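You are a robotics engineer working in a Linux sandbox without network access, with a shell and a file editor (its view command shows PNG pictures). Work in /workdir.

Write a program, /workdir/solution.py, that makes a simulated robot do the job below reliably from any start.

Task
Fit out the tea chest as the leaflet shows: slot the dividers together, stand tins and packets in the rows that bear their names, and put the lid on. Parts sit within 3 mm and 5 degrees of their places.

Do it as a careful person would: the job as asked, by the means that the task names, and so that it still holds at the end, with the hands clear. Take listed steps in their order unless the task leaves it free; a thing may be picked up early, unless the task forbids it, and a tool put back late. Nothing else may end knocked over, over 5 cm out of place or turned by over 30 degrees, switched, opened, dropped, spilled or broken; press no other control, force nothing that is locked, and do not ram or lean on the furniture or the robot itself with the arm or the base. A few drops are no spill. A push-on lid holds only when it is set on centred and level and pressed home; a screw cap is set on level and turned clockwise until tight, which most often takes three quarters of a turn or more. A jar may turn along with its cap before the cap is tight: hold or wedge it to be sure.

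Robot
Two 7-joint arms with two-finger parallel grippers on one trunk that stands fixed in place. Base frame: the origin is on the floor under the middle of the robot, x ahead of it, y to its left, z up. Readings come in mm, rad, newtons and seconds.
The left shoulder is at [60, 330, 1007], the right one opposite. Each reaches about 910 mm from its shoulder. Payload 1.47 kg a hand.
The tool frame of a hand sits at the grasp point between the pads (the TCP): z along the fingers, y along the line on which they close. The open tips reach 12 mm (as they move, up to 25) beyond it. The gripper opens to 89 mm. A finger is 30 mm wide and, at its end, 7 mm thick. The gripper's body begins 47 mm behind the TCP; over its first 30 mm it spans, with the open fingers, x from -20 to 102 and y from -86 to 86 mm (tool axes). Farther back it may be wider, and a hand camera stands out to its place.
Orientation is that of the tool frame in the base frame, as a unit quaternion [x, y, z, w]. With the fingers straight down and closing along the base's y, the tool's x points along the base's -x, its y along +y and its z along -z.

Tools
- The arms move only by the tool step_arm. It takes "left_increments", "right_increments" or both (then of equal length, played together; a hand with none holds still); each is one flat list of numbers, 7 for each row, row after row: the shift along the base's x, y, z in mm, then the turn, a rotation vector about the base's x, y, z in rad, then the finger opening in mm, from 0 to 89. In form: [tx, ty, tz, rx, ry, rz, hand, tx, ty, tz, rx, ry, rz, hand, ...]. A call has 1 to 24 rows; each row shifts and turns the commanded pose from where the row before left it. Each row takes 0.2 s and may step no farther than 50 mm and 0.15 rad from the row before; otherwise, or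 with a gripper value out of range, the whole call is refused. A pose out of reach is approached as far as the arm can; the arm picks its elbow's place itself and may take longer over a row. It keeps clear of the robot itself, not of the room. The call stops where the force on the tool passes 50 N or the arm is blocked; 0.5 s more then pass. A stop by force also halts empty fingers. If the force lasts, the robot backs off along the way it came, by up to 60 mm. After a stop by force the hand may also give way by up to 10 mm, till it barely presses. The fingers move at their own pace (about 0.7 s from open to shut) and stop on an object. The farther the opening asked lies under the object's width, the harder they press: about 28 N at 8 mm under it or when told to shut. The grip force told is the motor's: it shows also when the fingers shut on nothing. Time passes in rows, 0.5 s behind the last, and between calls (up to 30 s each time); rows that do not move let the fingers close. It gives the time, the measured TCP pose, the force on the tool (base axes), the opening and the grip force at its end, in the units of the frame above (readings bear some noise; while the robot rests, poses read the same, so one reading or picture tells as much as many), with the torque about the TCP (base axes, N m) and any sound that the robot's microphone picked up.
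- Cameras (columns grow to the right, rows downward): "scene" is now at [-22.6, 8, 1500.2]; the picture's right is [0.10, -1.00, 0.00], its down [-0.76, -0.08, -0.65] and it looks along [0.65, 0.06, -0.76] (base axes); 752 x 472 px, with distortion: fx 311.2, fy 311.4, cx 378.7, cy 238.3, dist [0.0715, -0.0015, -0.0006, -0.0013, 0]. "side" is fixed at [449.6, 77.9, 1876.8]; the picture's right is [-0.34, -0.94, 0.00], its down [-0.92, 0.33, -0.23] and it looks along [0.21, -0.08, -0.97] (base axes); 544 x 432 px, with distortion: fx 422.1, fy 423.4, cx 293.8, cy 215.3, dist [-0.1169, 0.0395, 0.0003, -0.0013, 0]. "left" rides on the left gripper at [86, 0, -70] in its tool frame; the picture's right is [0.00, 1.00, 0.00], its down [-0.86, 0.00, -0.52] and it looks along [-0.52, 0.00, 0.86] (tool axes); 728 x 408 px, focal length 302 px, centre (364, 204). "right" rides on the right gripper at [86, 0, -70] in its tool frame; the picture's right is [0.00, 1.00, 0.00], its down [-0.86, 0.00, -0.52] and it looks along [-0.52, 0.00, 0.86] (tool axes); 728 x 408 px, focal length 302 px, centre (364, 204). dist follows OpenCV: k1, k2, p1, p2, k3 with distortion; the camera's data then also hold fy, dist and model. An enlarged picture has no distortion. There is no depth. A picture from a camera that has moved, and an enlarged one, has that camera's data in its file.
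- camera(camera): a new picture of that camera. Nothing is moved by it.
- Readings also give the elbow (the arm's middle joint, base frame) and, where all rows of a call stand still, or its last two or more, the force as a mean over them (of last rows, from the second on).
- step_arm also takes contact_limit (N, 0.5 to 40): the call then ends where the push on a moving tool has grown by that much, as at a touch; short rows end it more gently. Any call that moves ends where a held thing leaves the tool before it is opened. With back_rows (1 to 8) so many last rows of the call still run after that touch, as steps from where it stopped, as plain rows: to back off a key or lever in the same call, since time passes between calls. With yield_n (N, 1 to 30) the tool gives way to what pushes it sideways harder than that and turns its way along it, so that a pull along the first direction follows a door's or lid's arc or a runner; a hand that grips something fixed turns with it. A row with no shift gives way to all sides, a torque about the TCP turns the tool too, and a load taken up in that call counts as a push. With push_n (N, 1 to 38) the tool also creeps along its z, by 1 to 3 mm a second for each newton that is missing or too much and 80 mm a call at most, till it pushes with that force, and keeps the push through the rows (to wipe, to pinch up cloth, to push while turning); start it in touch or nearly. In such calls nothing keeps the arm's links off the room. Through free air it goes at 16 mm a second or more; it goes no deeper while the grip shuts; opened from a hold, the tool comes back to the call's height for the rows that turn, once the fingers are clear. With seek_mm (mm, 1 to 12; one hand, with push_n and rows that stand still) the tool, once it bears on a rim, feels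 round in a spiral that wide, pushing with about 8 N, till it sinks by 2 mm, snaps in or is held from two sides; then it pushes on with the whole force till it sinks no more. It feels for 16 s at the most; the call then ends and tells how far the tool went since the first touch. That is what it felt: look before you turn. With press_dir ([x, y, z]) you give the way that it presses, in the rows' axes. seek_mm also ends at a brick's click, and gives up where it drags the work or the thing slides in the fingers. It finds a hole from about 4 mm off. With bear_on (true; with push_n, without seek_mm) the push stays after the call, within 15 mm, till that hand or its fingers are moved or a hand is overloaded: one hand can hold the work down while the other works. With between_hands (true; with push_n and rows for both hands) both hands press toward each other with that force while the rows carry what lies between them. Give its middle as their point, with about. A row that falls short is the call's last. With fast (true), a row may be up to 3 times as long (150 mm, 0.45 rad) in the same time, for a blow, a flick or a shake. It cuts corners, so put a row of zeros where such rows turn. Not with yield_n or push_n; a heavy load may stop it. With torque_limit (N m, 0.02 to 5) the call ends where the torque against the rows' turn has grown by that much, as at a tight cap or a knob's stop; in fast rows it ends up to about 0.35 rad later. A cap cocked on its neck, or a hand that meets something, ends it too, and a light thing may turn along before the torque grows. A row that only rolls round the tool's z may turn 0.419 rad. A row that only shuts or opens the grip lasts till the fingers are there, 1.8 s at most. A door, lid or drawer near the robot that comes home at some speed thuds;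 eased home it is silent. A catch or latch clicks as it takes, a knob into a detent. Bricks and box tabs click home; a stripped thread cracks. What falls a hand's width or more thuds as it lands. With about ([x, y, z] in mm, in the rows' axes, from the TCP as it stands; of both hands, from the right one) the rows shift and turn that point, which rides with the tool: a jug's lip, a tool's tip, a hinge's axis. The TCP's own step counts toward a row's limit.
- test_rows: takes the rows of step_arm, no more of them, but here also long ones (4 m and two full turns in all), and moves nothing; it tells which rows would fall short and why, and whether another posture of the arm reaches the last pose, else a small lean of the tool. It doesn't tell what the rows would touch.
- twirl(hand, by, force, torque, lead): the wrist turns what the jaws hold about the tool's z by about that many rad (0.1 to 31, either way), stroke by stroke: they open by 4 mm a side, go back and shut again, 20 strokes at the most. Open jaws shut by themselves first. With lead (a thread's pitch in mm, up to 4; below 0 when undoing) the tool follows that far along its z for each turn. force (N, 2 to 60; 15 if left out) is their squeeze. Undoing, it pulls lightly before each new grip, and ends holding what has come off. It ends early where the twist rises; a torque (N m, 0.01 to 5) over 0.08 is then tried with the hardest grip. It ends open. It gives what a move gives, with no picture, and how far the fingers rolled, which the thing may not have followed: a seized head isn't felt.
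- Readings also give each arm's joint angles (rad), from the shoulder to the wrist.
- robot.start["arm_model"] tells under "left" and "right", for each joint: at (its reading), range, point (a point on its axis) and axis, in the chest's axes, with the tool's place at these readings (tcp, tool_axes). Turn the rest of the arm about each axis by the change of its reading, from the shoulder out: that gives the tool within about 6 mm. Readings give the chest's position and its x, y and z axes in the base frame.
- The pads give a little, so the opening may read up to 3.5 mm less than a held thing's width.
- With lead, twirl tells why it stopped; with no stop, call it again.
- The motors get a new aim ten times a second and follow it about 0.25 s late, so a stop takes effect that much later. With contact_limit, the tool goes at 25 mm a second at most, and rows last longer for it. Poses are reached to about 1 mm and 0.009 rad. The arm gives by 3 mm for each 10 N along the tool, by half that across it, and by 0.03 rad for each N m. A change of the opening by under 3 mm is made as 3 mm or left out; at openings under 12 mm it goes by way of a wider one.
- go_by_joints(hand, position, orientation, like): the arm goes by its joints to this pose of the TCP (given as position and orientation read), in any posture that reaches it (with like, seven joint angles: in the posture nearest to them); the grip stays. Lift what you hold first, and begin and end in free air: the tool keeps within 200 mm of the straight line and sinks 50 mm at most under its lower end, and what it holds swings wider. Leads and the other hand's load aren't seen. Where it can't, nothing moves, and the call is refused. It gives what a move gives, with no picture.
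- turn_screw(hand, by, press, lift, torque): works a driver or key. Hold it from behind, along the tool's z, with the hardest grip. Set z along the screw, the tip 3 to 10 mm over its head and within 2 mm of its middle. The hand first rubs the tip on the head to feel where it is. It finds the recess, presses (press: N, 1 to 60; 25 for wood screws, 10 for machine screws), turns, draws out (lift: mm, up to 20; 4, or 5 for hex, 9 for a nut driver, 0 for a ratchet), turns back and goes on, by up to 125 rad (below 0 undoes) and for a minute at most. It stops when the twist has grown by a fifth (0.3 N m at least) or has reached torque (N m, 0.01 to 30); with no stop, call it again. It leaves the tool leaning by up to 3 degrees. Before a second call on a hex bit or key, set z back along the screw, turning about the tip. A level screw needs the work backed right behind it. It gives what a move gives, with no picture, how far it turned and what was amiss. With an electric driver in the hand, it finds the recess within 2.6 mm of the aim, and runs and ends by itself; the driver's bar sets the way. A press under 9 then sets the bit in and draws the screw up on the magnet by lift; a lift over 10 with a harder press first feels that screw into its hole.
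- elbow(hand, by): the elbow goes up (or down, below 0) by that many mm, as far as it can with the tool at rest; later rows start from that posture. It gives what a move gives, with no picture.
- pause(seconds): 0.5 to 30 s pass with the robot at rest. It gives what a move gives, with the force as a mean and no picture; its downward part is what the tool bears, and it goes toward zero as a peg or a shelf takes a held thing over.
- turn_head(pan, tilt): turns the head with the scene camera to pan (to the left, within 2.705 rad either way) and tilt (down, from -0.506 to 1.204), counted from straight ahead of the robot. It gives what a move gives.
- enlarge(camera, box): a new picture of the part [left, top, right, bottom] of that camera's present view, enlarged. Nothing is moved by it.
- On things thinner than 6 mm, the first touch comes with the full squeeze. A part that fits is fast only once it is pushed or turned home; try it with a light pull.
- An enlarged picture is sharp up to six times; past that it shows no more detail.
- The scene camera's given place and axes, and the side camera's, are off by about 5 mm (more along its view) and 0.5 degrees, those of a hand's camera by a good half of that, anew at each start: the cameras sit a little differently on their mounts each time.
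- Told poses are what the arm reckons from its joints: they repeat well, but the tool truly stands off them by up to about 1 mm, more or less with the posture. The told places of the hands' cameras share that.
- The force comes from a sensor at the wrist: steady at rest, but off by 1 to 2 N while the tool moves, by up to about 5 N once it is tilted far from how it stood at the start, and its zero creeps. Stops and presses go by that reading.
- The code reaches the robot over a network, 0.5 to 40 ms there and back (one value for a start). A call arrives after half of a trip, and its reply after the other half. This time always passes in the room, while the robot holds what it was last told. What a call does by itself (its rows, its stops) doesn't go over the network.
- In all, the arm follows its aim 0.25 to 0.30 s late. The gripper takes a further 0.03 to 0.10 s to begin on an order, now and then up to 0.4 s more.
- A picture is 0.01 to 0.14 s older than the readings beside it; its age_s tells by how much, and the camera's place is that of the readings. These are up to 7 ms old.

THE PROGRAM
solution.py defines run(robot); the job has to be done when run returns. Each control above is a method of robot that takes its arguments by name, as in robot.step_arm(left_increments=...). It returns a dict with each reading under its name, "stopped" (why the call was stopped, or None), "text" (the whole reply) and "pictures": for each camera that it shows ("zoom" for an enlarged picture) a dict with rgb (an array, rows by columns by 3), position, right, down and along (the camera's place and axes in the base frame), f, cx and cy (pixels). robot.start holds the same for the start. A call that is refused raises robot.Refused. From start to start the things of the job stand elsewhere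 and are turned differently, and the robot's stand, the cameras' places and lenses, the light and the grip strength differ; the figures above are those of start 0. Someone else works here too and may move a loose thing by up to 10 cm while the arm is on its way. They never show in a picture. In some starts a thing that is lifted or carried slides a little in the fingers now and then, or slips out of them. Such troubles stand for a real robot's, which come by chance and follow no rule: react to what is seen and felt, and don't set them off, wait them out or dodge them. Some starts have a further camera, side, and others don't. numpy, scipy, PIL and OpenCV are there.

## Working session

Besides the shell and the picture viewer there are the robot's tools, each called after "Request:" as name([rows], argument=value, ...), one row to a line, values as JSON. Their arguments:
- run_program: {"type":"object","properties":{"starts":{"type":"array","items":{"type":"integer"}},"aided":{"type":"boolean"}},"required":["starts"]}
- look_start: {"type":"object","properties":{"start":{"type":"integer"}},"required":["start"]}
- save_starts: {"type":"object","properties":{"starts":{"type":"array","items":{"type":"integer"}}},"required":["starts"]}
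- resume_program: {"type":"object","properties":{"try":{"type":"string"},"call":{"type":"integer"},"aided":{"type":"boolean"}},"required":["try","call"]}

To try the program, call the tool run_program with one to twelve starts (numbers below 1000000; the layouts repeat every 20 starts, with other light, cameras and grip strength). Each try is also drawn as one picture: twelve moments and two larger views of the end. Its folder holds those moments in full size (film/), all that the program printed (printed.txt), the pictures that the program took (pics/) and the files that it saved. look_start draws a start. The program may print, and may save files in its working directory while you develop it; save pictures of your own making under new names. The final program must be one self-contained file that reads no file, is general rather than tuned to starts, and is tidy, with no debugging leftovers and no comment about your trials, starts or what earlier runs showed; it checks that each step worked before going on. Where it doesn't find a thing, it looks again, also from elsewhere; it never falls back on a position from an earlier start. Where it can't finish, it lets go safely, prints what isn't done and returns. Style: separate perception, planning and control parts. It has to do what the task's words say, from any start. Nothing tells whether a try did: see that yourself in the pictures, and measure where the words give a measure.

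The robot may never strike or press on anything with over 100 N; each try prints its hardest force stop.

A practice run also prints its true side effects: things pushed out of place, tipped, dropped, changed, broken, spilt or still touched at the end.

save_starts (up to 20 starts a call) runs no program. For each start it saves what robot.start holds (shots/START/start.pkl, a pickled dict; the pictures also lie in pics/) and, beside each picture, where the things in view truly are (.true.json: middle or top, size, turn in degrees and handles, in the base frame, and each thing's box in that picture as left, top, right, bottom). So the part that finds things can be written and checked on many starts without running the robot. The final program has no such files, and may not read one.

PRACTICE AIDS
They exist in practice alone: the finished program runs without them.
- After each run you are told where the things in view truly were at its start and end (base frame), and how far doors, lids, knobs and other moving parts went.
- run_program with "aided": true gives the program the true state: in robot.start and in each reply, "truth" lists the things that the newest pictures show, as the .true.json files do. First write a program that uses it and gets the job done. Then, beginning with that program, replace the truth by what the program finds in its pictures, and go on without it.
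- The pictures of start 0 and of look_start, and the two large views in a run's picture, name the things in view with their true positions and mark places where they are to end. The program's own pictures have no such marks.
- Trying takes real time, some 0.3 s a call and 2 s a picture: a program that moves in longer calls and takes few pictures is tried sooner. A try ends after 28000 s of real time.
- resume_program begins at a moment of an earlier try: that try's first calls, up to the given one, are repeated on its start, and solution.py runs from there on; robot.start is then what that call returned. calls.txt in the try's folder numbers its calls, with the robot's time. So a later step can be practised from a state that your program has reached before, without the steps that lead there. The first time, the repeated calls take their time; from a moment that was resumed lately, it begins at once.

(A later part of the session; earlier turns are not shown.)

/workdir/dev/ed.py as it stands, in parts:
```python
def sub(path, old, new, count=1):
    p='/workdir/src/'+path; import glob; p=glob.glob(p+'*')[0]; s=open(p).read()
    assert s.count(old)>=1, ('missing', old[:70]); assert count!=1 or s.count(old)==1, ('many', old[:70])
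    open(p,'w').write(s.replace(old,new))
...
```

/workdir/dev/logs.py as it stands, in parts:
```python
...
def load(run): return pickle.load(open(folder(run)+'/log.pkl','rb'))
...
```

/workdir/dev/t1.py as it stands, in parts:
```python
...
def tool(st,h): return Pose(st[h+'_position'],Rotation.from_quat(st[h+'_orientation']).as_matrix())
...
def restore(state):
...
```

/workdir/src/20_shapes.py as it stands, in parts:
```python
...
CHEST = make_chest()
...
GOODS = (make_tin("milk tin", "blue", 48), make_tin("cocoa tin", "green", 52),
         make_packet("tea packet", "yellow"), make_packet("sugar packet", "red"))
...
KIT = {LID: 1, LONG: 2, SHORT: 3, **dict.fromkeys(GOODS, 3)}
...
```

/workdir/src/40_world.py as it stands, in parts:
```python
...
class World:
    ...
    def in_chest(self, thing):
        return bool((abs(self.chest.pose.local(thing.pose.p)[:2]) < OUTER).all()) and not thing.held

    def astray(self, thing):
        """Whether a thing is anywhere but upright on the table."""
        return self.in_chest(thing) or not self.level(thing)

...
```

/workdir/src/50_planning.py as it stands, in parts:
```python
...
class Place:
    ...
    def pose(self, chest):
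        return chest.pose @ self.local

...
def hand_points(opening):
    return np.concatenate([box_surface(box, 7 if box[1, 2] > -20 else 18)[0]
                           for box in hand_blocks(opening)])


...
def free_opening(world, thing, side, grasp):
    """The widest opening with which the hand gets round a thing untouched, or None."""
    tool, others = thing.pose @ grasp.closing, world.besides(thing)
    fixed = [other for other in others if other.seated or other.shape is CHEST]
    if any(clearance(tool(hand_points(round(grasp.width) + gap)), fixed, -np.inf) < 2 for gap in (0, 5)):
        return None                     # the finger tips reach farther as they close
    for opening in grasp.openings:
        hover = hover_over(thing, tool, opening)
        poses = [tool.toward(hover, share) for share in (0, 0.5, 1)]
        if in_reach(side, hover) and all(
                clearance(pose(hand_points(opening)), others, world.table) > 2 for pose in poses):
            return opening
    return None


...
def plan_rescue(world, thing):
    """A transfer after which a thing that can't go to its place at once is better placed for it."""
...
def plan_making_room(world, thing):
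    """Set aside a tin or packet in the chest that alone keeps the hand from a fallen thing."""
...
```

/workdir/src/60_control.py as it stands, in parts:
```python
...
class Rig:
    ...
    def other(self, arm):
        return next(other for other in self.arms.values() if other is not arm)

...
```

```bash
cd /workdir && cat src/65_lookout.py src/70_skills.py
```

```text
# ======================================================================================
# Looking: which pictures to take, to keep the world up to date
# ======================================================================================

class Lookout:
    def __init__(self, rig):
        self.rig, self.world = rig, None
        self.aheads = itertools.cycle((10, -70, -50, 35, -20))

    def find_chest(self):
        for pan, tilt in ((0.0, 0.8), (0.4, 0.8), (-0.4, 0.8), (0.0, 1.1), (0.0, 0.5)):
            self.rig.turn_head(pan, tilt)
            size = self.rig.head.size
            for share in (0.25, 0.15):
                chest = find_chest(self.rig.enlarge("scene", size * (0.5 - share), size * (0.5 + share), size))
                if chest:
                    return chest
        raise Trouble("the chest was not found")

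    def feel_table(self, arm):
        """Take the height of the table from a light touch on the floor of the chest. Tells if it came."""
        chest, start = self.world.chest.pose, arm.pose
        arm.aim = 0.0
        arm.move(tool_at(chest.p + (FLOOR + 40) * Z, tool_axes(0), 0))
        touched = arm.touch_down(75)
        self.world.table = arm.pose((0, 0, fingertip(arm.opening)))[2] - FLOOR
        arm.move(start)
        return touched

    def begin(self):
        """Find the chest, and bring all cameras to agree on where it is."""
        for _ in range(3):
            self.world = World(self.find_chest())
            chest, felt = self.world.chest, False
            views = [self.rig.zoom("scene", chest.corners)]
            for side, sign in SIDES.items():
                arm = self.rig.arms[side]
                arm.move(Pose(chest.pose.p + (-30, 10 * sign, 172), tool_axes(0, 15)))
                views.append(self.rig.view(side))
                felt = felt or self.feel_table(arm)
                arm.move(Pose(chest.pose.p + (-50, 75 * sign, 155), tool_axes(-83 * sign, 25)))
                views.append(self.rig.view(side))
                arm.move(arm.home)
                arm.swing(arm.home)
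            if felt and len({view.mount for view in self.world.calibrate(views)}) == len(self.rig.mounts):
                self.world.read_rows(views[0])
                return
        raise Trouble("the cameras do not agree on the chest")

    def tiles(self, *asides):
        """Scene views of patches of the table, so far to the left of the chest."""
        patch = np.array(list(itertools.product((-130, 180), (-165, 165), (0, 50))))
        return [self.rig.zoom("scene", self.world.chest.pose.p + aside * Y + patch) for aside in asides]

    def views_from_above(self):
        """The table from the hands' cameras, from somewhere else each time."""
        views = []
        for side, asides in (("left", (300, 60)), ("right", (-330, -120))):
            arm = self.rig.arms[side]
            for aside in asides:
                arm.swing(Pose(self.world.chest.pose.p + (next(self.aheads), aside, 215), tool_axes(0, 30)))
                views.append(self.rig.view(side))
            arm.swing(arm.home)
        self.world.align(views)
        return views

    def find_chest_again(self):
        """Follow a chest that has been moved far. Gives views of the table round it."""
        known = self.world.chest.pose
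        self.world.move_chest(self.find_chest().pose)
        views = self.tiles(0, 300, -300)
        if not self.world.track_chest(views):
            self.world.move_chest(known)
            raise Trouble("the chest is not seen")
        return views

    def survey(self, first=False):
        """Check every known part against new pictures, and look for those that are missing."""
        world, views = self.world, self.tiles(0, 300, -300)
        uncovered = world.uncovered()
        if not world.track_chest(views) and uncovered:
            views = self.find_chest_again()
        for thing in [t for t in world.things if t.shape in KIT and not t.seated]:
            if uncovered or not world.in_chest(thing):
                world.confirm(views, thing)
        for shape in KIT if first else ():
            world.find(views, shape, any_way_up=False)
        for _ in range(2):
            if world.missing():
                more = views + self.views_from_above() + self.tiles(440, -440)
                for shape in KIT:
                    world.find(more, shape, any_way_up=True)

    def views_from_afar(self, thing, cameras):
        """Views of a thing along with the chest, from those of these cameras that see the chest."""
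        world, views = self.world, []
        for camera in cameras:
            view = self.rig.zoom(camera, np.concatenate([thing.corners, world.chest.corners]))
            sighted = world.sight_chest(view)
            if sighted:
                world.register(view, sighted)
                view.slack.sigma = Slack(1.2, 0.08).sigma
                views.append(view)
        return views

    def look_at(self, arm, thing):
        """Make sure of a thing with the hand's camera, and of a fallen divider from afar as well."""
        world, views = self.world, [self.rig.view(arm.side)]
        inside = world.in_chest(thing) and world.track_chest(views)
        if thing.shape in DIVIDERS and world.astray(thing):
            views += self.views_from_afar(thing, ["scene"])
        turning = 3 if thing.shape in GOODS else 0.7
        least = 0.7 * SEEN if thing.held else SEEN      # the fingers feel that a held thing is there
        if world.track(views, world.resting_guess(thing, 2, turning), inside, least) < least:
            raise Trouble(f"the {thing.shape.name} is not where it was")
        if thing.shape in GOODS:
            sunk = world.floor_under(thing) - thing.pose(thing.shape.points)[:, 2].min() - 0.7
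            thing.pose = thing.pose.turned((word_turn(views[0], thing) or 0) * thing.pose.z) + max(sunk, 0) * Z

    def views_of_work(self, arm, thing, helper=None):
        """The thing and the chest from the hand, and for large things from afar as well."""
        views = [self.rig.view(arm.side)]
        seen = self.world.track_chest(views)
        views += self.views_from_afar(thing, ("scene", helper.side) if helper else ())
        if not seen and len(views) == 1:
            raise Trouble("the chest is not where it was")
        return views

    def measure_load(self, arm, helper=None):
        """Measure how the held thing sits in the fingers, and where the chest is from it."""
        thing, tool = arm.load, arm.pose
        views = self.views_of_work(arm, thing, helper)
        askew = 1.5 if thing.shape is LID else 0.7
        for scale in (1, 3):
            guess = Guess(thing, scale * np.array([2, 0.4, 2]), scale * np.array([askew, 3, askew]),
                          tool.R, tool((0, 0, 18)))
            if self.world.track(views, guess, anchored=True) >= SEEN:
                rolled = word_turn(views[0], thing) if thing.shape.is_round else None
                if rolled and np.cos(rolled) > np.cos(20 * DEG):
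                    thing.pose = thing.pose.turned(rolled * thing.pose.z)
                arm.take(thing, tool.inverse() @ thing.pose)
                return
        raise Trouble(f"the {thing.shape.name} is not seen in the hand")

    def check_placed(self, arm, thing, helper=None):
        views = self.views_of_work(arm, thing, helper)
        if self.world.track(views, self.world.resting_guess(thing, 1.5, 1.5), anchored=True) < SEEN:
            raise Trouble(f"the {thing.shape.name} is not where it was let go")
        if thing.shape.is_round:
            thing.pose = thing.pose.turned((word_turn(views[0], thing) or 0) * thing.pose.z)

    def check_lid(self, arm, lid, helper):
        """The lid hides the chest, but it sinks to the ledge only where the chest is under it."""
        views = [self.rig.view(arm.side), *(self.rig.zoom(camera, lid.corners) for camera in ("scene", helper.side))]
        for view in views[1:]:
            view.slack.sigma = Slack(1.2, 0.08).sigma
        seat = lid.pose
        if self.world.track(views, Guess(lid, 2, 0.7)) < SEEN:
            raise Trouble("the lid is not where it was let go")
        if self.world.level(lid):
            lid.pose, lid.seated = seat, True

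# ======================================================================================
# Skills: taking, carrying and placing
# ======================================================================================

class Hands:
    def __init__(self, rig, lookout):
        self.rig, self.lookout, self.world = rig, lookout, lookout.world

    def travel(self, arm, end):
        """Go up, across and down to a pose, clear of all things. A load that catches is lifted higher."""
        points, margin = hand_points(round(max(arm.aim, arm.opening))), 14
        if arm.load:
            points = np.concatenate([points, arm.in_hand(arm.load.shape.points[:500])])
            margin = 9 + 6 * (arm.load.shape is LONG)
        things, margin = self.world.besides(arm.load), margin + 16 * bool(self.world.missing())
        for extra in (0, 15, 30):
            up, *onward = way_over(arm.side, arm.pose, end, points, things, self.world.table, margin + extra)
            if arm.load:
                arm.move(up, pace=25)
                caught = arm.move(*onward, pace=25, touch=3.5)
            else:
                caught = arm.move(up, *onward, pace=45)
            if not caught:
                return
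        raise Trouble(f"the {arm.load.shape.name} catches on something")

    def park(self, arm):
        """Lift a hand clear of everything and take it home."""
        if length(arm.pose.p - arm.home.p) > 5:
            height = arm.pose.p[2] - self.world.table - 25 * bool(arm.load)
            clear = arm.pose + max(0, 90 - height) * Z
            way = Z + 0.5 * unit((SHOULDER[arm.side] - clear.p) * (1, 1, 0))
            arm.move(clear, clear + max(0, 180 - max(height, 90)) * way)
            arm.swing(arm.home)

    def post(self, arm):
        """Where a hand's camera sees the chest from the side."""
        sign = SIDES[arm.side]
        return Pose(self.world.chest.pose.p + (-30, 290 * sign, 190), tool_axes(90 * sign, -20))

    def at_post(self, arm):
        return length(arm.pose.p - self.post(arm).p) < 15

    def post_helper(self, arm):
        helper = self.rig.other(arm)
        if not self.at_post(helper):
            helper.aim = 88.0
            self.travel(helper, self.post(helper))
        return helper

    def approach(self, plan):
        """Hover over a thing and look at it. Tells whether the plan still fits."""
        arm, planned = self.rig.arms[plan.side], plan.tool
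        other = self.rig.other(arm)
        if not other.load and not (plan.thing.shape in DIVIDERS and self.at_post(other)):
            self.park(other)
        arm.aim = float(plan.opening)
        self.world.misses.append(planned)
        self.travel(arm, plan.vantage)
        self.lookout.look_at(arm, plan.thing)
        self.world.misses.pop()
        return length(plan.tool.p - planned.p) < 3 and length(planned.turn_to(plan.tool)) < 5 * DEG

    def take(self, plan):
        """Close the fingers on a thing. Gives the arm."""
        arm, thing, tool = self.rig.arms[plan.side], plan.thing, plan.tool
        arm.width, arm.origin = plan.grasp.width, thing.pose
        arm.settle(plan.vantage, 1)
        if not arm.move(tool, pace=5, touch=7):
            arm.settle(tool, 1)
            arm.tare()
            arm.grip(arm.width - 14)
            if -3.5 < arm.opening - arm.width < (2.5 if thing.shape in GOODS else 6):
                arm.take(thing, (arm.pose.inverse() @ tool) @ plan.grasp.holding.inverse())
                return arm
            arm.grip(plan.opening)
        self.world.misses.append(tool)
        arm.move(plan.vantage, pace=12)
        raise Trouble(f"the fingers missed the {thing.shape.name}")

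    def hand_over(self, giver, goal, places):
        """Pass a divider to the other hand. Gives the transfer that takes it on to a place."""
        thing = giver.load
        self.lookout.look_at(giver, thing)
        giver.take(thing, giver.pose.inverse() @ thing.pose)
        self.travel(giver, giver.tool_for(goal))
        for _ in range(3):
            plan = plan_placing(self.world, [thing], places, [self.rig.other(giver).side])
            if not plan:
                raise Trouble(f"the other hand can't take the {thing.shape.name}")
            if self.approach(plan):
                break
        self.take(plan)
        giver.load = None
        giver.grip(giver.width + 16)
        giver.move(giver.pose + -35 * giver.pose.z, pace=12)
        return plan

    def clamp(self, plan):
        """Press a divider end to end between the shut hands."""
        thing, arms = plan.thing, self.rig.arms.values()
        for arm in arms:
            tool, arm.aim = thing.pose @ plan.clamp[arm.side], 0.0
            self.travel(arm, hover_over(thing, tool, 0))
            arm.settle(hover_over(thing, tool, 0), 1)
            if arm.move(tool, pace=5, touch=7) and length(arm.pose.p - tool.p) > 3:
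                raise Trouble(f"the fingers met something at the {thing.shape.name}")
            arm.settle(tool, 2)
            arm.tare()
        for _ in range(14):
            if min(arm.force @ arm.pose.x for arm in arms) > 6:
                return
            for arm in arms:
                arm.nudge(-1.2 * arm.pose.x * (arm.force @ arm.pose.x < 9))
        raise Trouble(f"the hands missed the {thing.shape.name}")

    def haul(self, plan):
        """Carry a divider between both hands, and lay it at its goal."""
        thing, arms = plan.thing, self.rig.arms.values()
        self.clamp(plan)
        holds = {arm: thing.pose.inverse() @ arm.pose for arm in arms}
        raised = [pose + (self.world.table + HAUL - pose.p[2]) * Z for pose in (thing.pose, plan.goal)]
        for end, rows in zip((*raised, plan.goal), (8, 22, 8)):
            way = [thing.pose.toward(end, share) for share in np.arange(1, rows + 1) / rows]
            self.rig.move_both({arm: [pose @ holds[arm] for pose in way] for arm in arms})
            thing.pose = end
            if min(arm.force @ arm.pose.x for arm in arms) < 2:
                raise Trouble(f"the {thing.shape.name} slipped out from between the hands")
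        self.rig.move_both({arm: [arm.pose + 12 * arm.pose.x] for arm in arms})
        for arm in arms:
            arm.lead = np.zeros(3)

    def draw_out(self, arm):
        """Draw a divider out of its holders, giving way to them."""
        start = arm.pose.p[2]
        for _ in range(16):
            self.feel(arm, (1.5 if arm.force[2] < -1.5 else 4) * Z)
            if arm.pose.p[2] - start > 13:
                return
            if arm.force[2] < -14:
                break
        arm.nudge(-arm.lead)
        self.leave(arm, 20)
        raise Trouble("the divider is stuck")

    def stand(self, arm, place, goal):
        """Stand a tin or packet in its cell."""
        thing = arm.load
        self.travel(arm, arm.tool_for(goal) + 38 * Z)
        self.lookout.measure_load(arm)
        seat = place.nearest_goal(self.world.chest, goal)
        target = arm.tool_for(seat)
        arm.move(target + 34 * Z, pace=12)
        if arm.move(target + 5 * Z, pace=5, touch=6):
            raise Trouble(f"something is in the way of the {thing.shape.name}")
        arm.settle(target + 5 * Z, 2)
        arm.move(target + -3 * Z, pace=2, touch=4)
        self.leave(arm, arm.width + 7)
        thing.pose = seat
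        self.lookout.check_placed(arm, thing)

    def leave(self, arm, opening):
        thing = arm.load
        arm.let_go(opening)
        arm.move(hover_over(thing, arm.pose, round(opening)) + 4 * Z, pace=12)

    @staticmethod
    def feel(arm, shift=(0, 0, 0), turning=(0, 0, 0), lean=(0, 0, 0)):
        """A small step that also gives way sideways, till the tool leans with the given force."""
        push = (arm.force + lean) * (1, 1, 0)
        give = np.clip(0.4 * (push - np.clip(push, -0.4, 0.4)), -1.2, 1.2)
        arm.nudge(shift + give, turning, rows=1 + int(length(shift) / 2))

    def enter(self, arm, seat):
        """Get both ends of a divider inside the walls: dip one, lay it to its wall, then level."""
        half_length, _, half_height = arm.load.shape.half
        out = seat.x * (np.sign(arm.pose.x @ seat.x) or 1)
        corner = seat.p + half_length * out - half_height * Z
        tilt, dip = 9.5 / (2 * half_length) * np.cross(Z, out), 5.0
        entry = arm.tool_for(seat.turned(tilt, corner) + ((RIM - FLOOR - dip) * Z - 1.6 * out))
        arm.move(entry + (dip + 5) * Z, pace=8)
        arm.settle(entry + (dip + 5) * Z)
        arm.tare()
        for _ in range(3):
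            arm.nudge(-(dip + 5) / 3 * Z, rows=2)
            if arm.force[2] > 2:
                return False
        lean = 2.0 * out
        for _ in range(10):
            if arm.force @ out < -1.2:
                break
            self.feel(arm, lean=lean)
        touch = corner + (RIM - FLOOR) * Z
        for _ in range(4):
            self.feel(arm, arm.pose.turned(-tilt / 4, touch).p - arm.pose.p, -tilt / 4, lean)
            for _ in range(3):
                if arm.force @ out < -0.8 and arm.force[2] < 2:
                    break
                self.feel(arm, lean=1.5 * lean)
        arm.nudge(0.5 * (arm.force @ out) * out - 0.5 * out)
        return True

    def push_home(self, arm, seat):
        """Lower a divider to its seat, working it to and fro where its slots catch."""
        sweeps = itertools.chain(*([side * 3.5 * seat.x] * 4 for side in (-1, 1, -1, 1)))
        for _ in range(45):
            height, push = arm.load.pose.p[2] - seat.p[2], arm.force[2]
            if height < 5 and push > 8:
                return True
            if height < 5 or push < 3.5:
                self.feel(arm, -np.clip(3 - 0.4 * push, 1.2, 3) * Z)
                continue
            lean = next(sweeps, None)
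            if lean is None:
                return False
            self.feel(arm, 0.3 * (push - 4.5) * Z, lean=lean * -np.sign(arm.pose.x @ seat.x))
        return False

    def slot_in(self, arm, place, goal):
        """Slot a divider into the chest."""
        thing, helper = arm.load, self.post_helper(arm)
        self.travel(arm, arm.tool_for(goal) + 46 * Z)
        for _ in range(4):
            self.lookout.measure_load(arm, helper)
            seat = place.nearest_goal(self.world.chest, goal)
            if self.enter(arm, seat) and self.push_home(arm, seat):
                self.leave(arm, 20)
                thing.pose = seat
                self.lookout.check_placed(arm, thing, helper)
                return
            arm.move(arm.pose + (seat.p[2] + 46 - thing.pose.p[2]) * Z, pace=6)
        raise Trouble(f"the {thing.shape.name} does not go in")

    def cover(self, arm, place, goal):
        """Put the lid on and press it home."""
        thing, helper = arm.load, self.post_helper(arm)
        self.travel(arm, arm.tool_for(goal) + 56 * Z)
        for _ in range(4):
            for height in (30, 24):
                self.lookout.measure_load(arm, helper)
                seat = place.nearest_goal(self.world.chest, goal)
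                target = arm.tool_for(seat)
                arm.move(target + max(thing.pose.p[2] - seat.p[2], height) * Z, target + height * Z, pace=8)
            arm.settle(target + height * Z)
            arm.tare()
            for _ in range(20):
                self.feel(arm, -(3 if arm.force[2] < 3 else 2) * Z)
                if arm.force[2] > 14:
                    break
            if thing.pose.p[2] - seat.p[2] < 2.5:
                self.leave(arm, 54)
                thing.pose = seat
                self.lookout.check_lid(arm, thing, helper)
                return
            arm.move(arm.pose + (seat.p[2] + 32 - thing.pose.p[2]) * Z, pace=6)
        raise Trouble("the lid does not go on")

    def put_down(self, arm, goal=None):
        """Set the held thing down gently at a pose, or else right below the hand."""
        if goal:
            if arm.wound_up and arm.load.shape in GOODS:
                self.park(arm)
            self.travel(arm, arm.tool_for(goal) + 14 * Z)
        arm.touch_down(arm.load.corners[:, 2].min() - self.world.table + 8)
        self.leave(arm, arm.width + 8)
```

```bash
cd /workdir && cat dev/t1.py dev/t28.py dev/ed.py; cat sm ev nt rs mk mkd; ls runs | tail -20
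```

```text
import sys,time; sys.path.insert(0,'/workdir/dev')
from logs import *
import glob
exec(''.join(open(f).read() for f in sorted(glob.glob('/workdir/src/*.py'))))
np.set_printoptions(precision=2,suppress=True,linewidth=170)
def tool(st,h): return Pose(st[h+'_position'],Rotation.from_quat(st[h+'_orientation']).as_matrix())
def mkview(s,mounts):
    i,c,p,st=s
    return View(p,mounts[c],sum((arm_solids(h,tool(st,h),st[h+'_opening'],np.array(st[h+'_elbow'])) for h in SIDES),[]))
def overlay(v,things,allthings=None,scale=1,robot=False):
    im=cv2.resize(v.rgb,None,fx=scale,fy=scale,interpolation=cv2.INTER_CUBIC)
    if robot:
        m=np.isfinite(v.depth_map([]))[:v.size[1],:v.size[0]]; m=cv2.resize(m.astype(np.uint8),None,fx=scale,fy=scale)>0; im[m]=im[m]//2+np.uint8([0,0,100])
    for t in things:
        r=edge_residuals(v,t,allthings or things,1.0)
        if r is None: continue
        for u,w in zip(v.project(r[0]),r[3]): cv2.circle(im,tuple(((u*scale-.5)*16).astype(int)),12,(0,255,0) if w>0 else (255,0,255),-1,cv2.LINE_AA,4)
    return im
def pp(p): return f'{p.p} r {turn_of(p.R)/DEG}'
SHAPES={s.name:s for s in (CHEST,HOLDER,*KIT)}
def restore(state):
    mounts={'scene':Mount(6,.6),'left':Mount(3,.35),'right':Mount(3,.35)}
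    for k,g in state.get('gains',{}).items(): mounts[k].gains=np.float32(g)
    for k in mounts: mounts[k].value=state['mounts'][k]
    things=[]
    for n,p,R,h,*rest in state['things']:
        things.append(Thing(SHAPES[n],Pose(p,R))); things[-1].held=h; things[-1].seated=bool(rest and rest[0])
    W=World(things[0]); W.things=things; W.table=state.get('table',W.table); W.rows=GOODS; W.homes=[Thing(SHAPES[n],Pose(p,R)) for n,p,R in state.get('homes',[])]
    return W,mounts
# offline: things fallen into cells - is there a plan?
exec(open('/workdir/dev/t1.py').read())
np.set_printoptions(precision=0)
log=load('026_start124'); st=next(l[2]['state'] for l in log if 'state' in l[2] and sum(t[4] for t in l[2]['state']['things'])==5)
rnd=np.random.default_rng(int(sys.argv[1])); res={}
for trial in range(int(sys.argv[2])):
    W,m=restore(st); n=int(rnd.integers(12)); places=leaflet(W.rows)[5:17]; goods=[t for s in GOODS for t in W.of_kind(s)]
    for t,p in zip(goods[:n],places): t.pose=p.pose(W.chest)
    t=goods[n]; cell=places[int(rnd.integers(n,12))].pose(W.chest); k=int(rnd.integers(4)); R0=turn(k*np.pi/2*Z)
    tilted=rnd.random()<.5; h=t.shape.half
    if tilted: a=rnd.uniform(45,58)*DEG; off=6*np.array([0,-1,0]); z=h[0]*np.sin(a)+h[2]*np.cos(a)
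    else: a=np.pi/2; off=np.array([rnd.uniform(-1,1)*(29.5-h[0]),rnd.uniform(-1,1)*(29.5-h[2]),0]); z=h[0]
    t.pose=Pose(np.r_[(cell.p+R0@off)[:2],W.table+FLOOR+z],R0@turn(a*X))
    t0=time.time(); plan=plan_righting(W,t); s=''
    if not plan: plan=plan_making_room(W,t); s='ROOM' if plan else 'NONE'
    print(n,t.shape.name[:4],cell.p[:2],'k',k,'tilted' if tilted else 'lying',s,plan and f'{plan.side} c{plan.cost:.0f} w{plan.grasp.width} op{plan.opening} tip {plan.tool(hand_points(round(plan.grasp.width)))[:,2].min()-W.table:.0f}',f'{time.time()-t0:.0f}s',flush=True)
def sub(path, old, new, count=1):
    p='/workdir/src/'+path; import glob; p=glob.glob(p+'*')[0]; s=open(p).read()
    assert s.count(old)>=1, ('missing', old[:70]); assert count!=1 or s.count(old)==1, ('many', old[:70])
    open(p,'w').write(s.replace(old,new))
def cut(path, start, end, new):
    import glob; p=glob.glob('/workdir/src/'+path+'*')[0]; s=open(p).read()
    a=s.index(start); b=s.index(end,a) if end else len(s); open(p,'w').write(s[:a]+new+s[b:])
#!/bin/bash
# sm RUN : the main events of a run
grep -E "PLAN|TROUBLE|DROPPED|FOUND|FILLED|False|put_down|missing \['" $(ls -d /workdir/runs/$1* | awk "{print length, \$0}" | sort -n | head -1 | cut -d" " -f2)/notes.txt | grep -v "on purpose" | sed 's/true-est//; s/  */ /g; s/\[ /[/g; s/ cpu [0-9]*//; s/\.[0-9]\([] ]\)/\1/g; s/\.\([] ]\)/\1/g; s/ divider//; s/ up \[[^]]*\]//g' | cut -c1-150
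#!/bin/bash
# ev RUN [lines after]: events round the troubles
grep -E "PLAN|DROPPED|TROUBLE|FOUND|FILLED|SURVEYED|REFUSED" $(ls -d /workdir/runs/$1* | awk "{print length, \$0}" | sort -n | head -1 | cut -d" " -f2)/notes.txt | grep -v "on purpose" | grep -v "missing \[\]" | sed 's/true-est//; s/  */ /g; s/\[ /[/g; s/ cpu [0-9]*//; s/\.[0-9]\([] ]\)/\1/g; s/\.\([] ]\)/\1/g' | cut -c1-190 | awk -v n=${2:-4} '/DROPPED|TROUBLE|FOUND|rescue|missing/{p=n} p>0{print; p--}'
#!/bin/bash
# nt run from to : notes between call numbers
awk -v a=$2 -v b=$3 '{n=$1; gsub(/[\[\]]/,"",n); if(n+0>=a && n+0<=b) print}' $(ls -d /workdir/runs/$1* | awk "{print length, \$0}" | sort -n | head -1 | cut -d" " -f2)/notes.txt | sed 's/load //; s/true-est//; s/  */ /g; s/\[ /[/g' | cut -c1-200
#!/usr/bin/env python3
# rs RUN CALL [python run after restoring]: build solution.py so that it goes on from that call's world state
import sys,os; sys.path.insert(0,'/workdir/dev')
from logs import *
os.system('/workdir/mk'); log=load(sys.argv[1]); c=int(sys.argv[2]); rd={}; st=None
for n,k,r in log[:c+1]:
    if isinstance(r,str): continue
    st=r.get('state',st); rd.update({k:(v.tolist() if hasattr(v,'tolist') else v) for k,v in r.items() if k.startswith(('left_','right_'))})
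st=dict(things=[(t[0],t[1].tolist(),t[2].tolist(),t[3],len(t)>4 and t[4]) for t in st['things']],mounts={k:v.tolist() for k,v in st['mounts'].items()},table=float(st['table']),gains=st.get('gains',{}),homes=st.get('homes',[]))
s=open('/workdir/solution.py').read().replace('_RESUME = None',f'_RESUME = {(st,rd)!r}\n_THEN = {(sys.argv[3] if len(sys.argv)>3 else "")!r}')
open('/workdir/solution.py','w').write(s)
#!/bin/bash
cd /workdir; if [ "$1" = final ]; then cat src/*.py > solution.py; else cat src/*.py dev/shim.py > solution.py; fi; python3 -c "import solution" && wc -l solution.py
#!/bin/bash
# mkd goods divider lid latest_row : build with induced drops
cd /workdir; ./mk; sed "s/PG/$1/; s/PD/$2/; s/PL/$3/; s/LATE/$4/" dev/e6.py >> solution.py; python3 -c "import solution"
030_start147
030_start148
030_start149
030_start150
031_start146
031_start150
031_start151
031_start152
031_start153
031_start154
031_start155
031_start156
032_start157
032_start158
032_start159
032_start160
032_start161
032_start162
032_start163
032_start164
```

```bash
cd /workdir && cp -r src src_bak4 && cat > /tmp/e1.py <<'EOF'
exec(open('/workdir/dev/ed.py').read())
sub('50','''    fixed = [other for other in others if other.seated or other.shape is CHEST]
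    if any(''','''    fixed = [other for other in others if other.seated or other.shape is CHEST]
    if thing.shape in GOODS and any(
            ''')
EOF
python3 /tmp/e1.py; sed -n '/^def free_opening/,/^def wrist_turn/p' src/50_planning.py; cat src/20_shapes.py | sed -n 1,140p; ./ev 032_start161 | tail -30; ./ev 032_start162 | tail -30
```

```text
def free_opening(world, thing, side, grasp):
    """The widest opening with which the hand gets round a thing untouched, or None."""
    tool, others = thing.pose @ grasp.closing, world.besides(thing)
    fixed = [other for other in others if other.seated or other.shape is CHEST]
    if thing.shape in GOODS and any(
            clearance(tool(hand_points(round(grasp.width) + gap)), fixed, -np.inf) < 2 for gap in (0, 5)):
        return None                     # the finger tips reach farther as they close
    for opening in grasp.openings:
        hover = hover_over(thing, tool, opening)
        poses = [tool.toward(hover, share) for share in (0, 0.5, 1)]
        if in_reach(side, hover) and all(
                clearance(pose(hand_points(opening)), others, world.table) > 2 for pose in poses):
            return opening
    return None


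def wrist_turn(side, tool):

# ======================================================================================
# Shapes: the parts of the kit and the robot's own body
# ======================================================================================

# Colours as (hue in degrees, hue tolerance, least saturation).
COLOURS = {"blue": (222, 24, 0.25), "green": (115, 45, 0.28),
           "yellow": (46, 11, 0.70), "red": (0, 11, 0.58),
           "pale wood": (35, 9, 0.30), "red wood": (18, 9, 0.45)}

BOARD_TINT = np.array([1.32, 1.0, 0.665])     # red, green and blue of the board under the kit

CELL = 66.0                     # pitch of the chest's cells
FLOOR = 8.0                     # heights over the chest's underside
LEDGE = 15.0
RIM = 34.0
INNER = (96.0, 129.0)           # half sizes of the chest's inside
OUTER = (112.0, 145.0)          # half sizes of its base, and of the lid
STRIP = (-99.0, 27.0)           # the rows' colour strips on the front wall: x, half length
ROWS = CELL * np.array([1.5, 0.5, -0.5, -1.5])
KNOB = (70.0, 13.5)             # the head of the lid's knob: height over the lid's foot, radius


def block(x, y, z):
    """A box as its low and high corner. Each side is a range, or a half size."""
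    spans = [sorted(s) if np.ndim(s) else (-s, s) for s in (x, y, z)]
    return np.array(spans, float).T


def block_distance(blocks, points):
    out = np.maximum(blocks[:, None, 0] - points, points - blocks[:, None, 1])
    return (np.linalg.norm(np.maximum(out, 0), axis=2) + np.minimum(out.max(2), 0)).min(0)


def rectangle(hx, hy, cx=0.0, cy=0.0):
    return np.array([(-hx, -hy), (hx, -hy), (hx, hy), (-hx, hy)]) + (cx, cy)


def circle(radius, corners=36):
    angles = np.arange(corners) * 2 * np.pi / corners
    return radius / np.cos(np.pi / corners) * np.column_stack([np.cos(angles), np.sin(angles)])


def outward(outline):
    """The outward normals of the sides of an anticlockwise outline."""
    sides = unit(np.roll(outline, -1, 0) - outline)
    return np.column_stack([sides[:, 1], -sides[:, 0], np.zeros(len(sides))])


def loop(outline, z, face=None, side=1):
    """Edges round an outline at height z, between its sides and a level face.

    An edge is (start, end, normal, other normal, seen only as a silhouette).
    """
    corners = np.column_stack([outline, np.full(len(outline), z)])
    return [(a, b, side * n if side else face, side * n if face is None else face, False)
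            for a, b, n in zip(corners, np.roll(corners, -1, 0), outward(outline))]


def uprights(outline, low, high, smooth=False):
    normals = outward(outline)
    return [(np.array([*c, low]), np.array([*c, high]), n, m, smooth)
            for c, n, m in zip(outline, normals, np.roll(normals, 1, 0))]


def prism(outline, half):
    return loop(outline, half, Z) + loop(outline, -half, -Z) + uprights(outline, -half, half)


def box_surface(box, spacing, share=1.0):
    """Points on the faces of a box, and their normals."""
    middle, half = box.mean(0), (box[1] - box[0]) / 2
    ticks = [np.linspace(-share * h, share * h, int(np.ceil(2 * h / spacing)) + 1) for h in half]
    faces = [(middle + point, side * np.eye(3)[k]) for k in range(3) for side in (-1, 1)
             for point in itertools.product(*ticks[:k], [side * half[k]], *ticks[k + 1:])]
    return tuple(map(np.array, zip(*faces)))


class Shape:
    """A kind of part: points along its edges, solid blocks and, maybe, a coloured skin."""

    def __init__(self, name, half, edges, blocks=None, colour=None, is_round=False):
        self.name, self.half, self.colour, self.is_round = name, np.array(half), colour, is_round
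        self.blocks = np.array([block(*half)] if blocks is None else blocks)
        self.hull, self.convex = self.blocks, blocks is None
        self.radius = length(self.half)
        self.corners = np.array(list(itertools.product(
            *zip(self.blocks[:, 0].min(0), self.blocks[:, 1].max(0)))))
        self.core = np.concatenate([box_surface(box.mean(0) + 0.65 * (box - box.mean(0)), 12)[0]
                                    for box in self.blocks])
        rows = []
        for start, end, normal, other, smooth in edges:
            size = length(end - start)
            count = max(1, round(size / (10 if smooth else np.clip(size / 35, 2.5, 6.0))))
            rows += [(start + (end - start) * (i + 0.5) / count, unit(end - start),
                      normal, other, smooth) for i in range(count)]
        rows = [rows[i] for i in np.random.default_rng(0).permutation(len(rows))]
        self.points, self.along, self.normal, self.other, self.smooth = map(np.array, zip(*rows))
        if is_round:
            ring = np.column_stack([unit(circle(1, 12)), np.zeros(12)])
            self.skin = np.concatenate([ring * 23 + h * half[2] * Z for h in (-0.3, 0.45, 0.75)]
                                       + [ring * r + half[2] * Z for r in (11, 17)])
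            self.skin_normal = np.concatenate([ring] * 3 + [np.tile(Z, (24, 1))])
        elif colour:
            self.skin, self.skin_normal = box_surface(block(*half), 16, 0.75)


def make_chest():
    ix, iy = INNER
    edges = (loop(rectangle(ix, iy), RIM, Z, -1) + loop(rectangle(ix, iy), FLOOR, None, -1)
             + loop(rectangle(ix + 6, iy + 6), RIM, Z) + loop(rectangle(ix + 8, iy + 8), RIM - 2, Z)
             + loop(rectangle(ix + 8, iy + 8), LEDGE) + loop(rectangle(*OUTER), LEDGE, Z)
             + loop(rectangle(*OUTER), 0) + uprights(rectangle(*OUTER), 0, LEDGE))
    blocks = [block(*OUTER, (0, FLOOR))]
    guides = []
    for side in (-1, 1):
        for width, top in ((6, RIM), (8, RIM - 2), (16, LEDGE)):
            blocks += [block((side * ix, side * (ix + width)), iy + width, (0, top)),
                       block(ix + width, (side * iy, side * (iy + width)), (0, top))]
        for x in (-39, -27, 27, 39):
            edges += loop(rectangle(1, 2, x, side * (iy - 2)), RIM, Z, 0)
            guides.append(block((x - 1, x + 1), (side * (iy - 4), side * iy), (0, RIM)))
    for y in ROWS:
        edges += loop(rectangle(3, STRIP[1], STRIP[0], y), RIM, Z, 0)
    chest = Shape("chest", (*OUTER, RIM), edges, blocks)
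    chest.hull = np.array(blocks + guides)
    return chest


def make_lid():
    ox, oy = OUTER
    top, wall = 49.5, 7.0
    edges = (loop(rectangle(ox, oy), top, Z) + loop(rectangle(ox - wall, oy - wall), top, Z, -1)
             + loop(rectangle(ox, oy), 0) + loop(rectangle(ox - wall, oy - wall), 0, None, -1)
             + uprights(rectangle(ox, oy), 0, top))
    blocks = [block(KNOB[1], KNOB[1], (KNOB[0] - 5, KNOB[0] + 5))]
    for side in (-1, 1):
        blocks += [block((side * (ox - wall), side * ox), oy, (0, top)),
                   block(ox, (side * (oy - wall), side * oy), (0, top))]
    lid = Shape("lid", (ox, oy, top), edges, blocks)
[42] DROPPED long divider row 4 of 9 [697 46 833]
[61] FOUND long divider [698 40 739 ] yaw -77 up [-77 -12] Z 0.03 | [-0 0 -0 ] yaw -78 tilt 90
[61] PLAN long divider [859 39 742] yaw 90 up [0 0] left cost 35 w 6 op 18 toolz [51 -25 -81] -> place [636 39 750] yaw 90 up [0 -0]
[75] DROPPED long divider row 3 of 11 [748 45 838]
[94] FOUND long divider [742 39 742] yaw -87 up [-83 -2] Z 0.11 | [-0 0 -0] yaw -88 tilt 85
[94] TROUBLE no long divider is at hand
[109] FOUND long divider [742 39 742] yaw -87 up [-83 -2] Z 0.11 | [-0 0 -0] yaw -88 tilt 85
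[109] FOUND long divider [698 40 739 ] yaw 102 up [-77 -12] Z 0.03 | [-0 -0 0 ] yaw -78 tilt 90
[109] TROUBLE no long divider is at hand
[124] FOUND long divider [742 39 742] yaw -87 up [-83 -2] Z 0.11 | [-0 0 -0] yaw -88 tilt 85
[124] FOUND long divider [698 40 739 ] yaw -77 up [-77 -12] Z 0.03 | [-0 -0 0 ] yaw -78 tilt 90
[124] TROUBLE no long divider is at hand
[139] FOUND long divider [698 40 738] yaw 102 up [-77 -12] Z 0.02 | [-0 -0 0] yaw -78 tilt 90
[139] FOUND long divider [742 39 742] yaw -87 up [-83 -2] Z 0.11 | [-0 0 -0] yaw -88 tilt 85
[139] TROUBLE no long divider is at hand
[154] FOUND long divider [742 39 742] yaw -87 up [-83 -2] Z 0.11 | [-0 0 -0] yaw -88 tilt 85
[154] FOUND long divider [698 40 738] yaw 102 up [-77 -12] Z 0.03 | [-0 -0 0] yaw -78 tilt 90
[154] TROUBLE no long divider is at hand
[169] FOUND long divider [742 39 742] yaw -87 up [-83 -2] Z 0.11 | [-0 0 -0] yaw -88 tilt 85
[169] FOUND long divider [698 40 739 ] yaw 102 up [-77 -12] Z 0.03 | [-0 -0 0 ] yaw -78 tilt 90
[169] TROUBLE no long divider is at hand
[184] FOUND long divider [742 39 742] yaw -87 up [-83 -2] Z 0.11 | [-0 0 -0] yaw -88 tilt 85
[184] FOUND long divider [698 40 739 ] yaw 102 up [-77 -12] Z 0.03 | [-0 -0 0 ] yaw -78 tilt 90
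[184] TROUBLE no long divider is at hand
[199] FOUND long divider [742 39 742] yaw -87 up [-83 -2] Z 0.11 | [-0 0 -0] yaw -88 tilt 85
[199] FOUND long divider [698 40 738] yaw -77 up [-77 -12] Z 0.03 | [-0 -0 0] yaw -78 tilt 90
[199] TROUBLE no long divider is at hand
[1500] PLAN tea packet [598 -390 752] yaw -0 up [0 0] right cost -13 w 44 op 61 toolz [0 0 -100] -> rescue [598 -389 752] yaw 0 up [0 0]
[1514] FILLED tea packet misfit 131.93
[1514] PLAN tea packet [598 -389 752] yaw -0 up [0 0] right cost -13 w 44 op 61 toolz [0 0 -100] -> rescue [598 -389 752] yaw 0 up [0 0]
[1529] FILLED tea packet misfit 132.01
[1529] PLAN tea packet [599 -389 752] yaw 0 up [0 0] right cost -13 w 44 op 61 toolz [0 0 -100] -> rescue [598 -389 752] yaw 0 up [0 0]
[1544] FILLED tea packet misfit 132.32
[1544] PLAN tea packet [598 -390 752] yaw -0 up [0 0] right cost -13 w 44 op 61 toolz [0 0 -100] -> rescue [598 -389 752] yaw 0 up [0 0]
[1558] FILLED tea packet misfit 132.11
[1558] PLAN tea packet [598 -390 752] yaw -0 up [0 0] right cost -13 w 44 op 61 toolz [0 0 -100] -> rescue [598 -389 752] yaw 0 up [0 0]
[1572] FILLED tea packet misfit 132.24
[1572] PLAN tea packet [598 -390 752] yaw -0 up [0 0] right cost -13 w 44 op 61 toolz [0 0 -100] -> rescue [598 -389 752] yaw 0 up [0 0]
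[1585] FILLED tea packet misfit 132.14
[1585] PLAN tea packet [599 -390 752] yaw -0 up [0 0] right cost -13 w 44 op 61 toolz [0 0 -100] -> rescue [598 -389 752] yaw 0 up [0 0]
[1599] FILLED tea packet misfit 132.09
[1599] PLAN tea packet [599 -390 752] yaw 0 up [0 0] right cost -13 w 44 op 61 toolz [0 0 -100] -> rescue [598 -389 752] yaw 0 up [0 0]
[1614] FILLED tea packet misfit 132.14
[1614] PLAN tea packet [599 -390 752] yaw -0 up [0 0] right cost -13 w 44 op 61 toolz [0 0 -100] -> rescue [598 -389 752] yaw 0 up [0 0]
[1629] FILLED tea packet misfit 132.08
[1629] PLAN tea packet [599 -390 752] yaw -0 up [0 0] right cost -13 w 44 op 61 toolz [0 0 -100] -> rescue [598 -389 752] yaw 0 up [0 0]
[1644] FILLED tea packet misfit 132.1
[1644] PLAN tea packet [599 -390 752] yaw -0 up [0 0] right cost -13 w 44 op 61 toolz [0 0 -100] -> rescue [598 -389 752] yaw 0 up [0 0]
[1659] FILLED tea packet misfit 132.44
[1659] PLAN tea packet [598 -391 752] yaw -0 up [0 0] right cost -13 w 44 op 61 toolz [0 0 -100] -> rescue [598 -389 752] yaw 0 up [0 0]
[1673] FILLED tea packet misfit 132.07
[1673] PLAN tea packet [598 -390 752] yaw -0 up [0 0] right cost -13 w 44 op 61 toolz [0 0 -100] -> rescue [598 -389 752] yaw 0 up [0 0]
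[1687] FILLED tea packet misfit 132.4
[1687] PLAN tea packet [599 -391 752] yaw -0 up [0 0] right cost -13 w 44 op 61 toolz [0 0 -100] -> rescue [598 -389 752] yaw 0 up [0 0]
[1702] FILLED tea packet misfit 132.11
[1702] PLAN tea packet [599 -390 752] yaw -0 up [0 0] right cost -13 w 44 op 61 toolz [0 0 -100] -> rescue [598 -389 752] yaw 0 up [0 0]
[1716] FILLED tea packet misfit 132.47
```

```bash
cd /workdir && sed -n 140,246p src/20_shapes.py; ./ev 032_start162 | head -30
```

```text
    lid = Shape("lid", (ox, oy, top), edges, blocks)
    lid.hull = np.array(blocks + [block(ox, oy, (top - 3, top))])      # with its clear pane
    return lid


def make_divider(name, colour, half_length, slots, slot_side, flare):
    """A board along x, 6 thick and 28 high, slotted half way from its upper or lower side."""
    half_slot, half_height = 3.4, 14.0
    outline = [(-half_length, half_height), (-half_length, -half_height)]
    for x in slots:
        notch = [(half_slot + flare, -half_height), (half_slot, 2 * flare - half_height)]
        notch = notch[:2 if flare else 1] + [(half_slot, 0)]
        outline += [(x - u, v) for u, v in notch] + [(x + u, v) for u, v in notch[::-1]]
    outline += [(half_length, -half_height), (half_length, half_height)]
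    stand = turn(-slot_side * np.pi / 2 * X)
    edges = [(*(stand @ v for v in edge[:4]), False) for edge in prism(np.array(outline), 3.0)]
    ends = [-half_length, *(x + s * half_slot for x in slots for s in (-1, 1)), half_length]
    blocks = [block(half_length, 3, (0, -slot_side * half_height))]
    blocks += [block(span, 3, half_height) for span in zip(ends[::2], ends[1::2])]
    return Shape(name, (half_length, 3.0, half_height), edges, blocks, colour)


def band(outline, half_height):
    """The edges of the printed band near the foot of a tin or packet."""
    return loop(outline, -0.64 * half_height) + loop(outline, -0.44 * half_height)


def make_tin(name, colour, height):
    top, rim, body = height / 2, circle(23.4), circle(23.0)
    edges = (loop(rim, top - 0.5, Z) + loop(circle(19.9), top, Z, 0) + loop(rim, 0.7 - top, -Z)
             + uprights(body, -top, top, smooth=True) + band(body, top))
    return Shape(name, (23.5, 23.5, top), edges, colour=colour, is_round=True)


def make_packet(name, colour):
    edges = prism(rectangle(21.7, 21.7), 24.7) + band(rectangle(22, 22), 25)
    return Shape(name, (22.0, 22.0, 25.0), edges, colour=colour)


CHEST = make_chest()
LID = make_lid()
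LONG = make_divider("long divider", "pale wood", 128.5, (-CELL, 0, CELL), 1, 1.6)
SHORT = make_divider("short divider", "red wood", 95.2, (-CELL / 2, CELL / 2), -1, 0)
HOLDER = Shape("holder", (7.0, 9.6, 5.0), prism(rectangle(7, 9.6), 5),
               [block(7, (3.6, 9.6), 5), block(7, (-9.6, -3.6), 5)])
GOODS = (make_tin("milk tin", "blue", 48), make_tin("cocoa tin", "green", 52),
         make_packet("tea packet", "yellow"), make_packet("sugar packet", "red"))
DIVIDERS = (LONG, SHORT)
KIT = {LID: 1, LONG: 2, SHORT: 3, **dict.fromkeys(GOODS, 3)}


class Thing:
    """A part and where it is."""

    def __init__(self, shape, pose):
        self.shape, self.pose = shape, pose
        self.held = False               # in a hand
        self.seated = False             # slotted home, and so a part of the chest

    @property
    def solid(self):
        return self.pose, self.shape.blocks

    @property
    def corners(self):
        return self.pose(self.shape.corners)

    def distance(self, points):
        """From each point to the thing; below zero inside it."""
        local = self.pose.local(points)
        if self.shape.is_round:
            local = np.column_stack([np.hypot(*local.T[:2]), 0 * local[:, 1], local[:, 2]])
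        return block_distance(self.shape.hull, local)


SIDES = {"left": 1, "right": -1}
SHOULDER = {side: np.array([60.0, 330.0 * sign, 1007.0]) for side, sign in SIDES.items()}
FLANGE = 247.0                  # how far behind the TCP the wrist begins
EYE = Pose((86.4, 0.0, -70.4), axes_from((-0.518, 0, 0.855), Y))    # hand camera, tool frame


def fingertip(opening):
    """How far the finger tips reach beyond the TCP."""
    return float(np.sqrt(55.0 ** 2 - (opening / 2 - 8.6) ** 2) - 29.9)


def hand_blocks(opening):
    """Fingers, gripper body, camera and wrist, in the tool frame."""
    tip, gap = fingertip(opening), opening / 2
    blocks = [block(20, 58 + 0.63 * gap, (-77, -47)), block(42, 64, (-250, -77)),
              block((70, 104), 20, (-104, -56)), block((-72, 80), 25, (-175, -104))]
    for side in (-1, 1):
        blocks += [block(half, (side * gap, side * (gap + out)), (back, tip - front)) for half, out, back, front in (
            (15, 7, tip - 41, 0), (9, 13, tip - 41, 8), (16, 19, -47, 39), (12, 31, -47, 45), (12, 55 - gap / 4, -47, 54))]
    return np.array(blocks)


def arm_solids(side, tool, opening, elbow):
    """The hand and, roughly, the links of an arm as solids."""
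    flange = tool((0, 0, -FLANGE))
    wrist = flange + 76 * unit(np.cross(tool.z, np.cross(SHOULDER[side] - flange, tool.z)))
    solids = [(tool, hand_blocks(opening))]
    for a, b, width in ((SHOULDER[side], elbow, 55), (elbow, wrist, 58), (wrist, flange, 48)):
        link = Pose((a + b) / 2, axes_from(b - a, np.cross(b - a, Z) + 1e-3 * Y))
        solids.append((link, block(width, width, length(b - a) / 2 + 35)[None]))
    return solids

[42] DROPPED long divider row 0 of 9 [781 43 835]
[61] FOUND long divider [800 38 735] yaw 90 up [58 -0 ] Z 0.52 | [-0 0 0] yaw -90 tilt 63
[61] PLAN long divider [858 38 741] yaw 90 up [0 0] left cost 35 w 6 op 18 toolz [51 -25 -81] -> place [635 38 749] yaw 90 up [0 -0]
[75] DROPPED long divider row 6 of 11 [687 44 839]
[94] FOUND long divider [687 38 770] yaw -93 up [-35 2] | [0 0 1] yaw -93 tilt 36
[94] PLAN long divider [687 38 770] yaw -93 up [-35 2] left cost 4 w 6 op 22 toolz [54 -30 -78] -> place [701 38 749] yaw -90 up [0 -0]
[140] FILLED long divider misfit 0.34
[140] PLAN long divider [800 38 735] yaw 90 up [58 -0 ] Z 0.52 left cost 0 w 0 op 60 toolz [22 0 -97] -> rescue [688 240 787] yaw 90 up [58 -0 ] Z 0.52
[143] PLAN long divider [799 38 736] yaw 90 up [63 0] Z 0.44 left cost 0 w 0 op 60 toolz [17 0 -98] -> rescue [688 240 786] yaw 90 up [63 0 ] Z 0.44
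[191] FOUND long divider [690 239 780] yaw -90 up [89 -0] Z 0.01 | [-0 1 0] yaw -91 tilt 90
[191] FILLED long divider misfit 68.61
[191] PLAN long divider [690 239 780] yaw -90 up [89 -0] Z 0.01 left cost -25 w 28 op 44 toolz [0 0 -100 ] -> rescue [598 38 862] yaw 180 up [0 -45]
[254] FILLED long divider misfit 0.32
[254] PLAN short divider [593 344 741] yaw -90 up [0 0] left cost 7 w 6 op 22 toolz [-0 25 -96] -> place [669 -27 749] yaw 179 up [0 -0]
[268] DROPPED short divider row 1 of 17 [602 294 832]
[287] FOUND short divider [587 310 737] yaw -100 up [-79 10] Z 0.01 | [0 0 1] yaw -100 tilt 91
[287] PLAN short divider [557 344 741] yaw 90 up [0 0] left cost 7 w 6 op 18 toolz [0 25 -96] -> place [668 -27 749] yaw -0 up [0 -0]
[334] FILLED short divider misfit 0.32
[334] PLAN short divider [629 344 741] yaw -90 up [0 0] left cost 8 w 6 op 14 toolz [-0 17 -98] -> place [669 38 749] yaw -180 up [0 -0]
[379] PLAN short divider [587 310 737] yaw -100 up [-79 10] Z 0.01 left cost -26 w 28 op 44 toolz [-2 -7 -99] -> rescue [599 38 862] yaw 0 up [0 -45]
[441] FILLED short divider misfit 0.17
[441] PLAN milk tin [598 -161 751] yaw 0 up [0 0] left cost 21 w 47 op 64 toolz [10 0 -99] -> place [735 137 759] yaw -0 up [0 -0]
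[459] FILLED milk tin misfit 0.24
[469] DROPPED milk tin row 7 of 15 [709 14 845 ]
[486] FOUND milk tin [741 10 758] yaw 89 up [87 -0] Z -0.04 | [-0 -0 1] yaw -92 tilt 90
[486] FOUND sugar packet [657 -252 752] yaw 0 up [0 0] | [0 0 0] yaw -89 tilt 0
[486] PLAN milk tin [684 -313 751] yaw 0 up [0 0] right cost 21 w 47 op 64 toolz [12 22 -96] -> place [669 138 759] yaw -0 up [0 -0]
[502] FILLED milk tin misfit 0.25
[502] PLAN cocoa tin [769 -237 753] yaw -0 up [0 0] right cost 15 w 47 op 64 toolz [35 -0 -93] -> place [735 71 761 ] yaw -0 up [0 -0]
[574] DROPPED tea packet row 3 of 15 [599 -231 842]
```

```bash
cd /workdir && cat > dev/t30.py <<'EOF'
# offline: plans for astray things at a call of a run
exec(open('/workdir/dev/t1.py').read())
np.set_printoptions(precision=0)
run,c=sys.argv[1].split(':'); log=load(run); st=None
for l in log[:int(c)+1]:
    if not isinstance(l[2],str): st=l[2].get('state',st)
W,m=restore(st)
for t in W.things:
    if t.shape in KIT and not t.seated and W.astray(t) and (t.pose.z[2]<.98 or not W.in_chest(t)):
        t0=time.time(); plan=plan_rescue(W,t); s=''
        if not plan: plan=plan_making_room(W,t); s='ROOM' if plan else 'NONE'
        print(t.shape.name,t.pose.p,t.pose.z*100,s,plan and f'{type(plan).__name__} {plan.side} c{plan.cost:.0f} w{plan.grasp.width} op{plan.opening} z{plan.tool.z*100} tip {plan.tool(hand_points(round(plan.grasp.width)))[:,2].min()-W.table:.0f} goal {plan.goal.p} {plan.goal.z*100}',f'{time.time()-t0:.0f}s',flush=True)
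EOF
python3 dev/t30.py 032_start161:100; python3 dev/t30.py 032_start162:490
```

```text
milk tin [741.  10. 759.] [100.  -1.  -4.] NONE None 1s
```

```bash
cd /workdir && python3 dev/t30.py 032_start161:94;  python3 dev/t30.py 032_start161:95; python3 dev/t30.py 032_start161:109; python3 dev/t30.py 032_start161:110; grep -n "state" dev/shim.py | head
```

```text
long divider [698.  40. 739.] [-98. -21.   3.] NONE None 27s
23:                q['state'] = dict(things=[(t.shape.name, t.pose.p.copy(), t.pose.R.copy(), t.held, t.seated) for t in w.things], mounts={k: m.value.copy() for k, m in _job.rig.mounts.items()}, table=w.table, gains={k: m.gains.tolist() for k, m in _job.rig.mounts.items()}, homes=[(t.shape.name, t.pose.p.tolist(), t.pose.R.tolist()) for t in w.homes])
```

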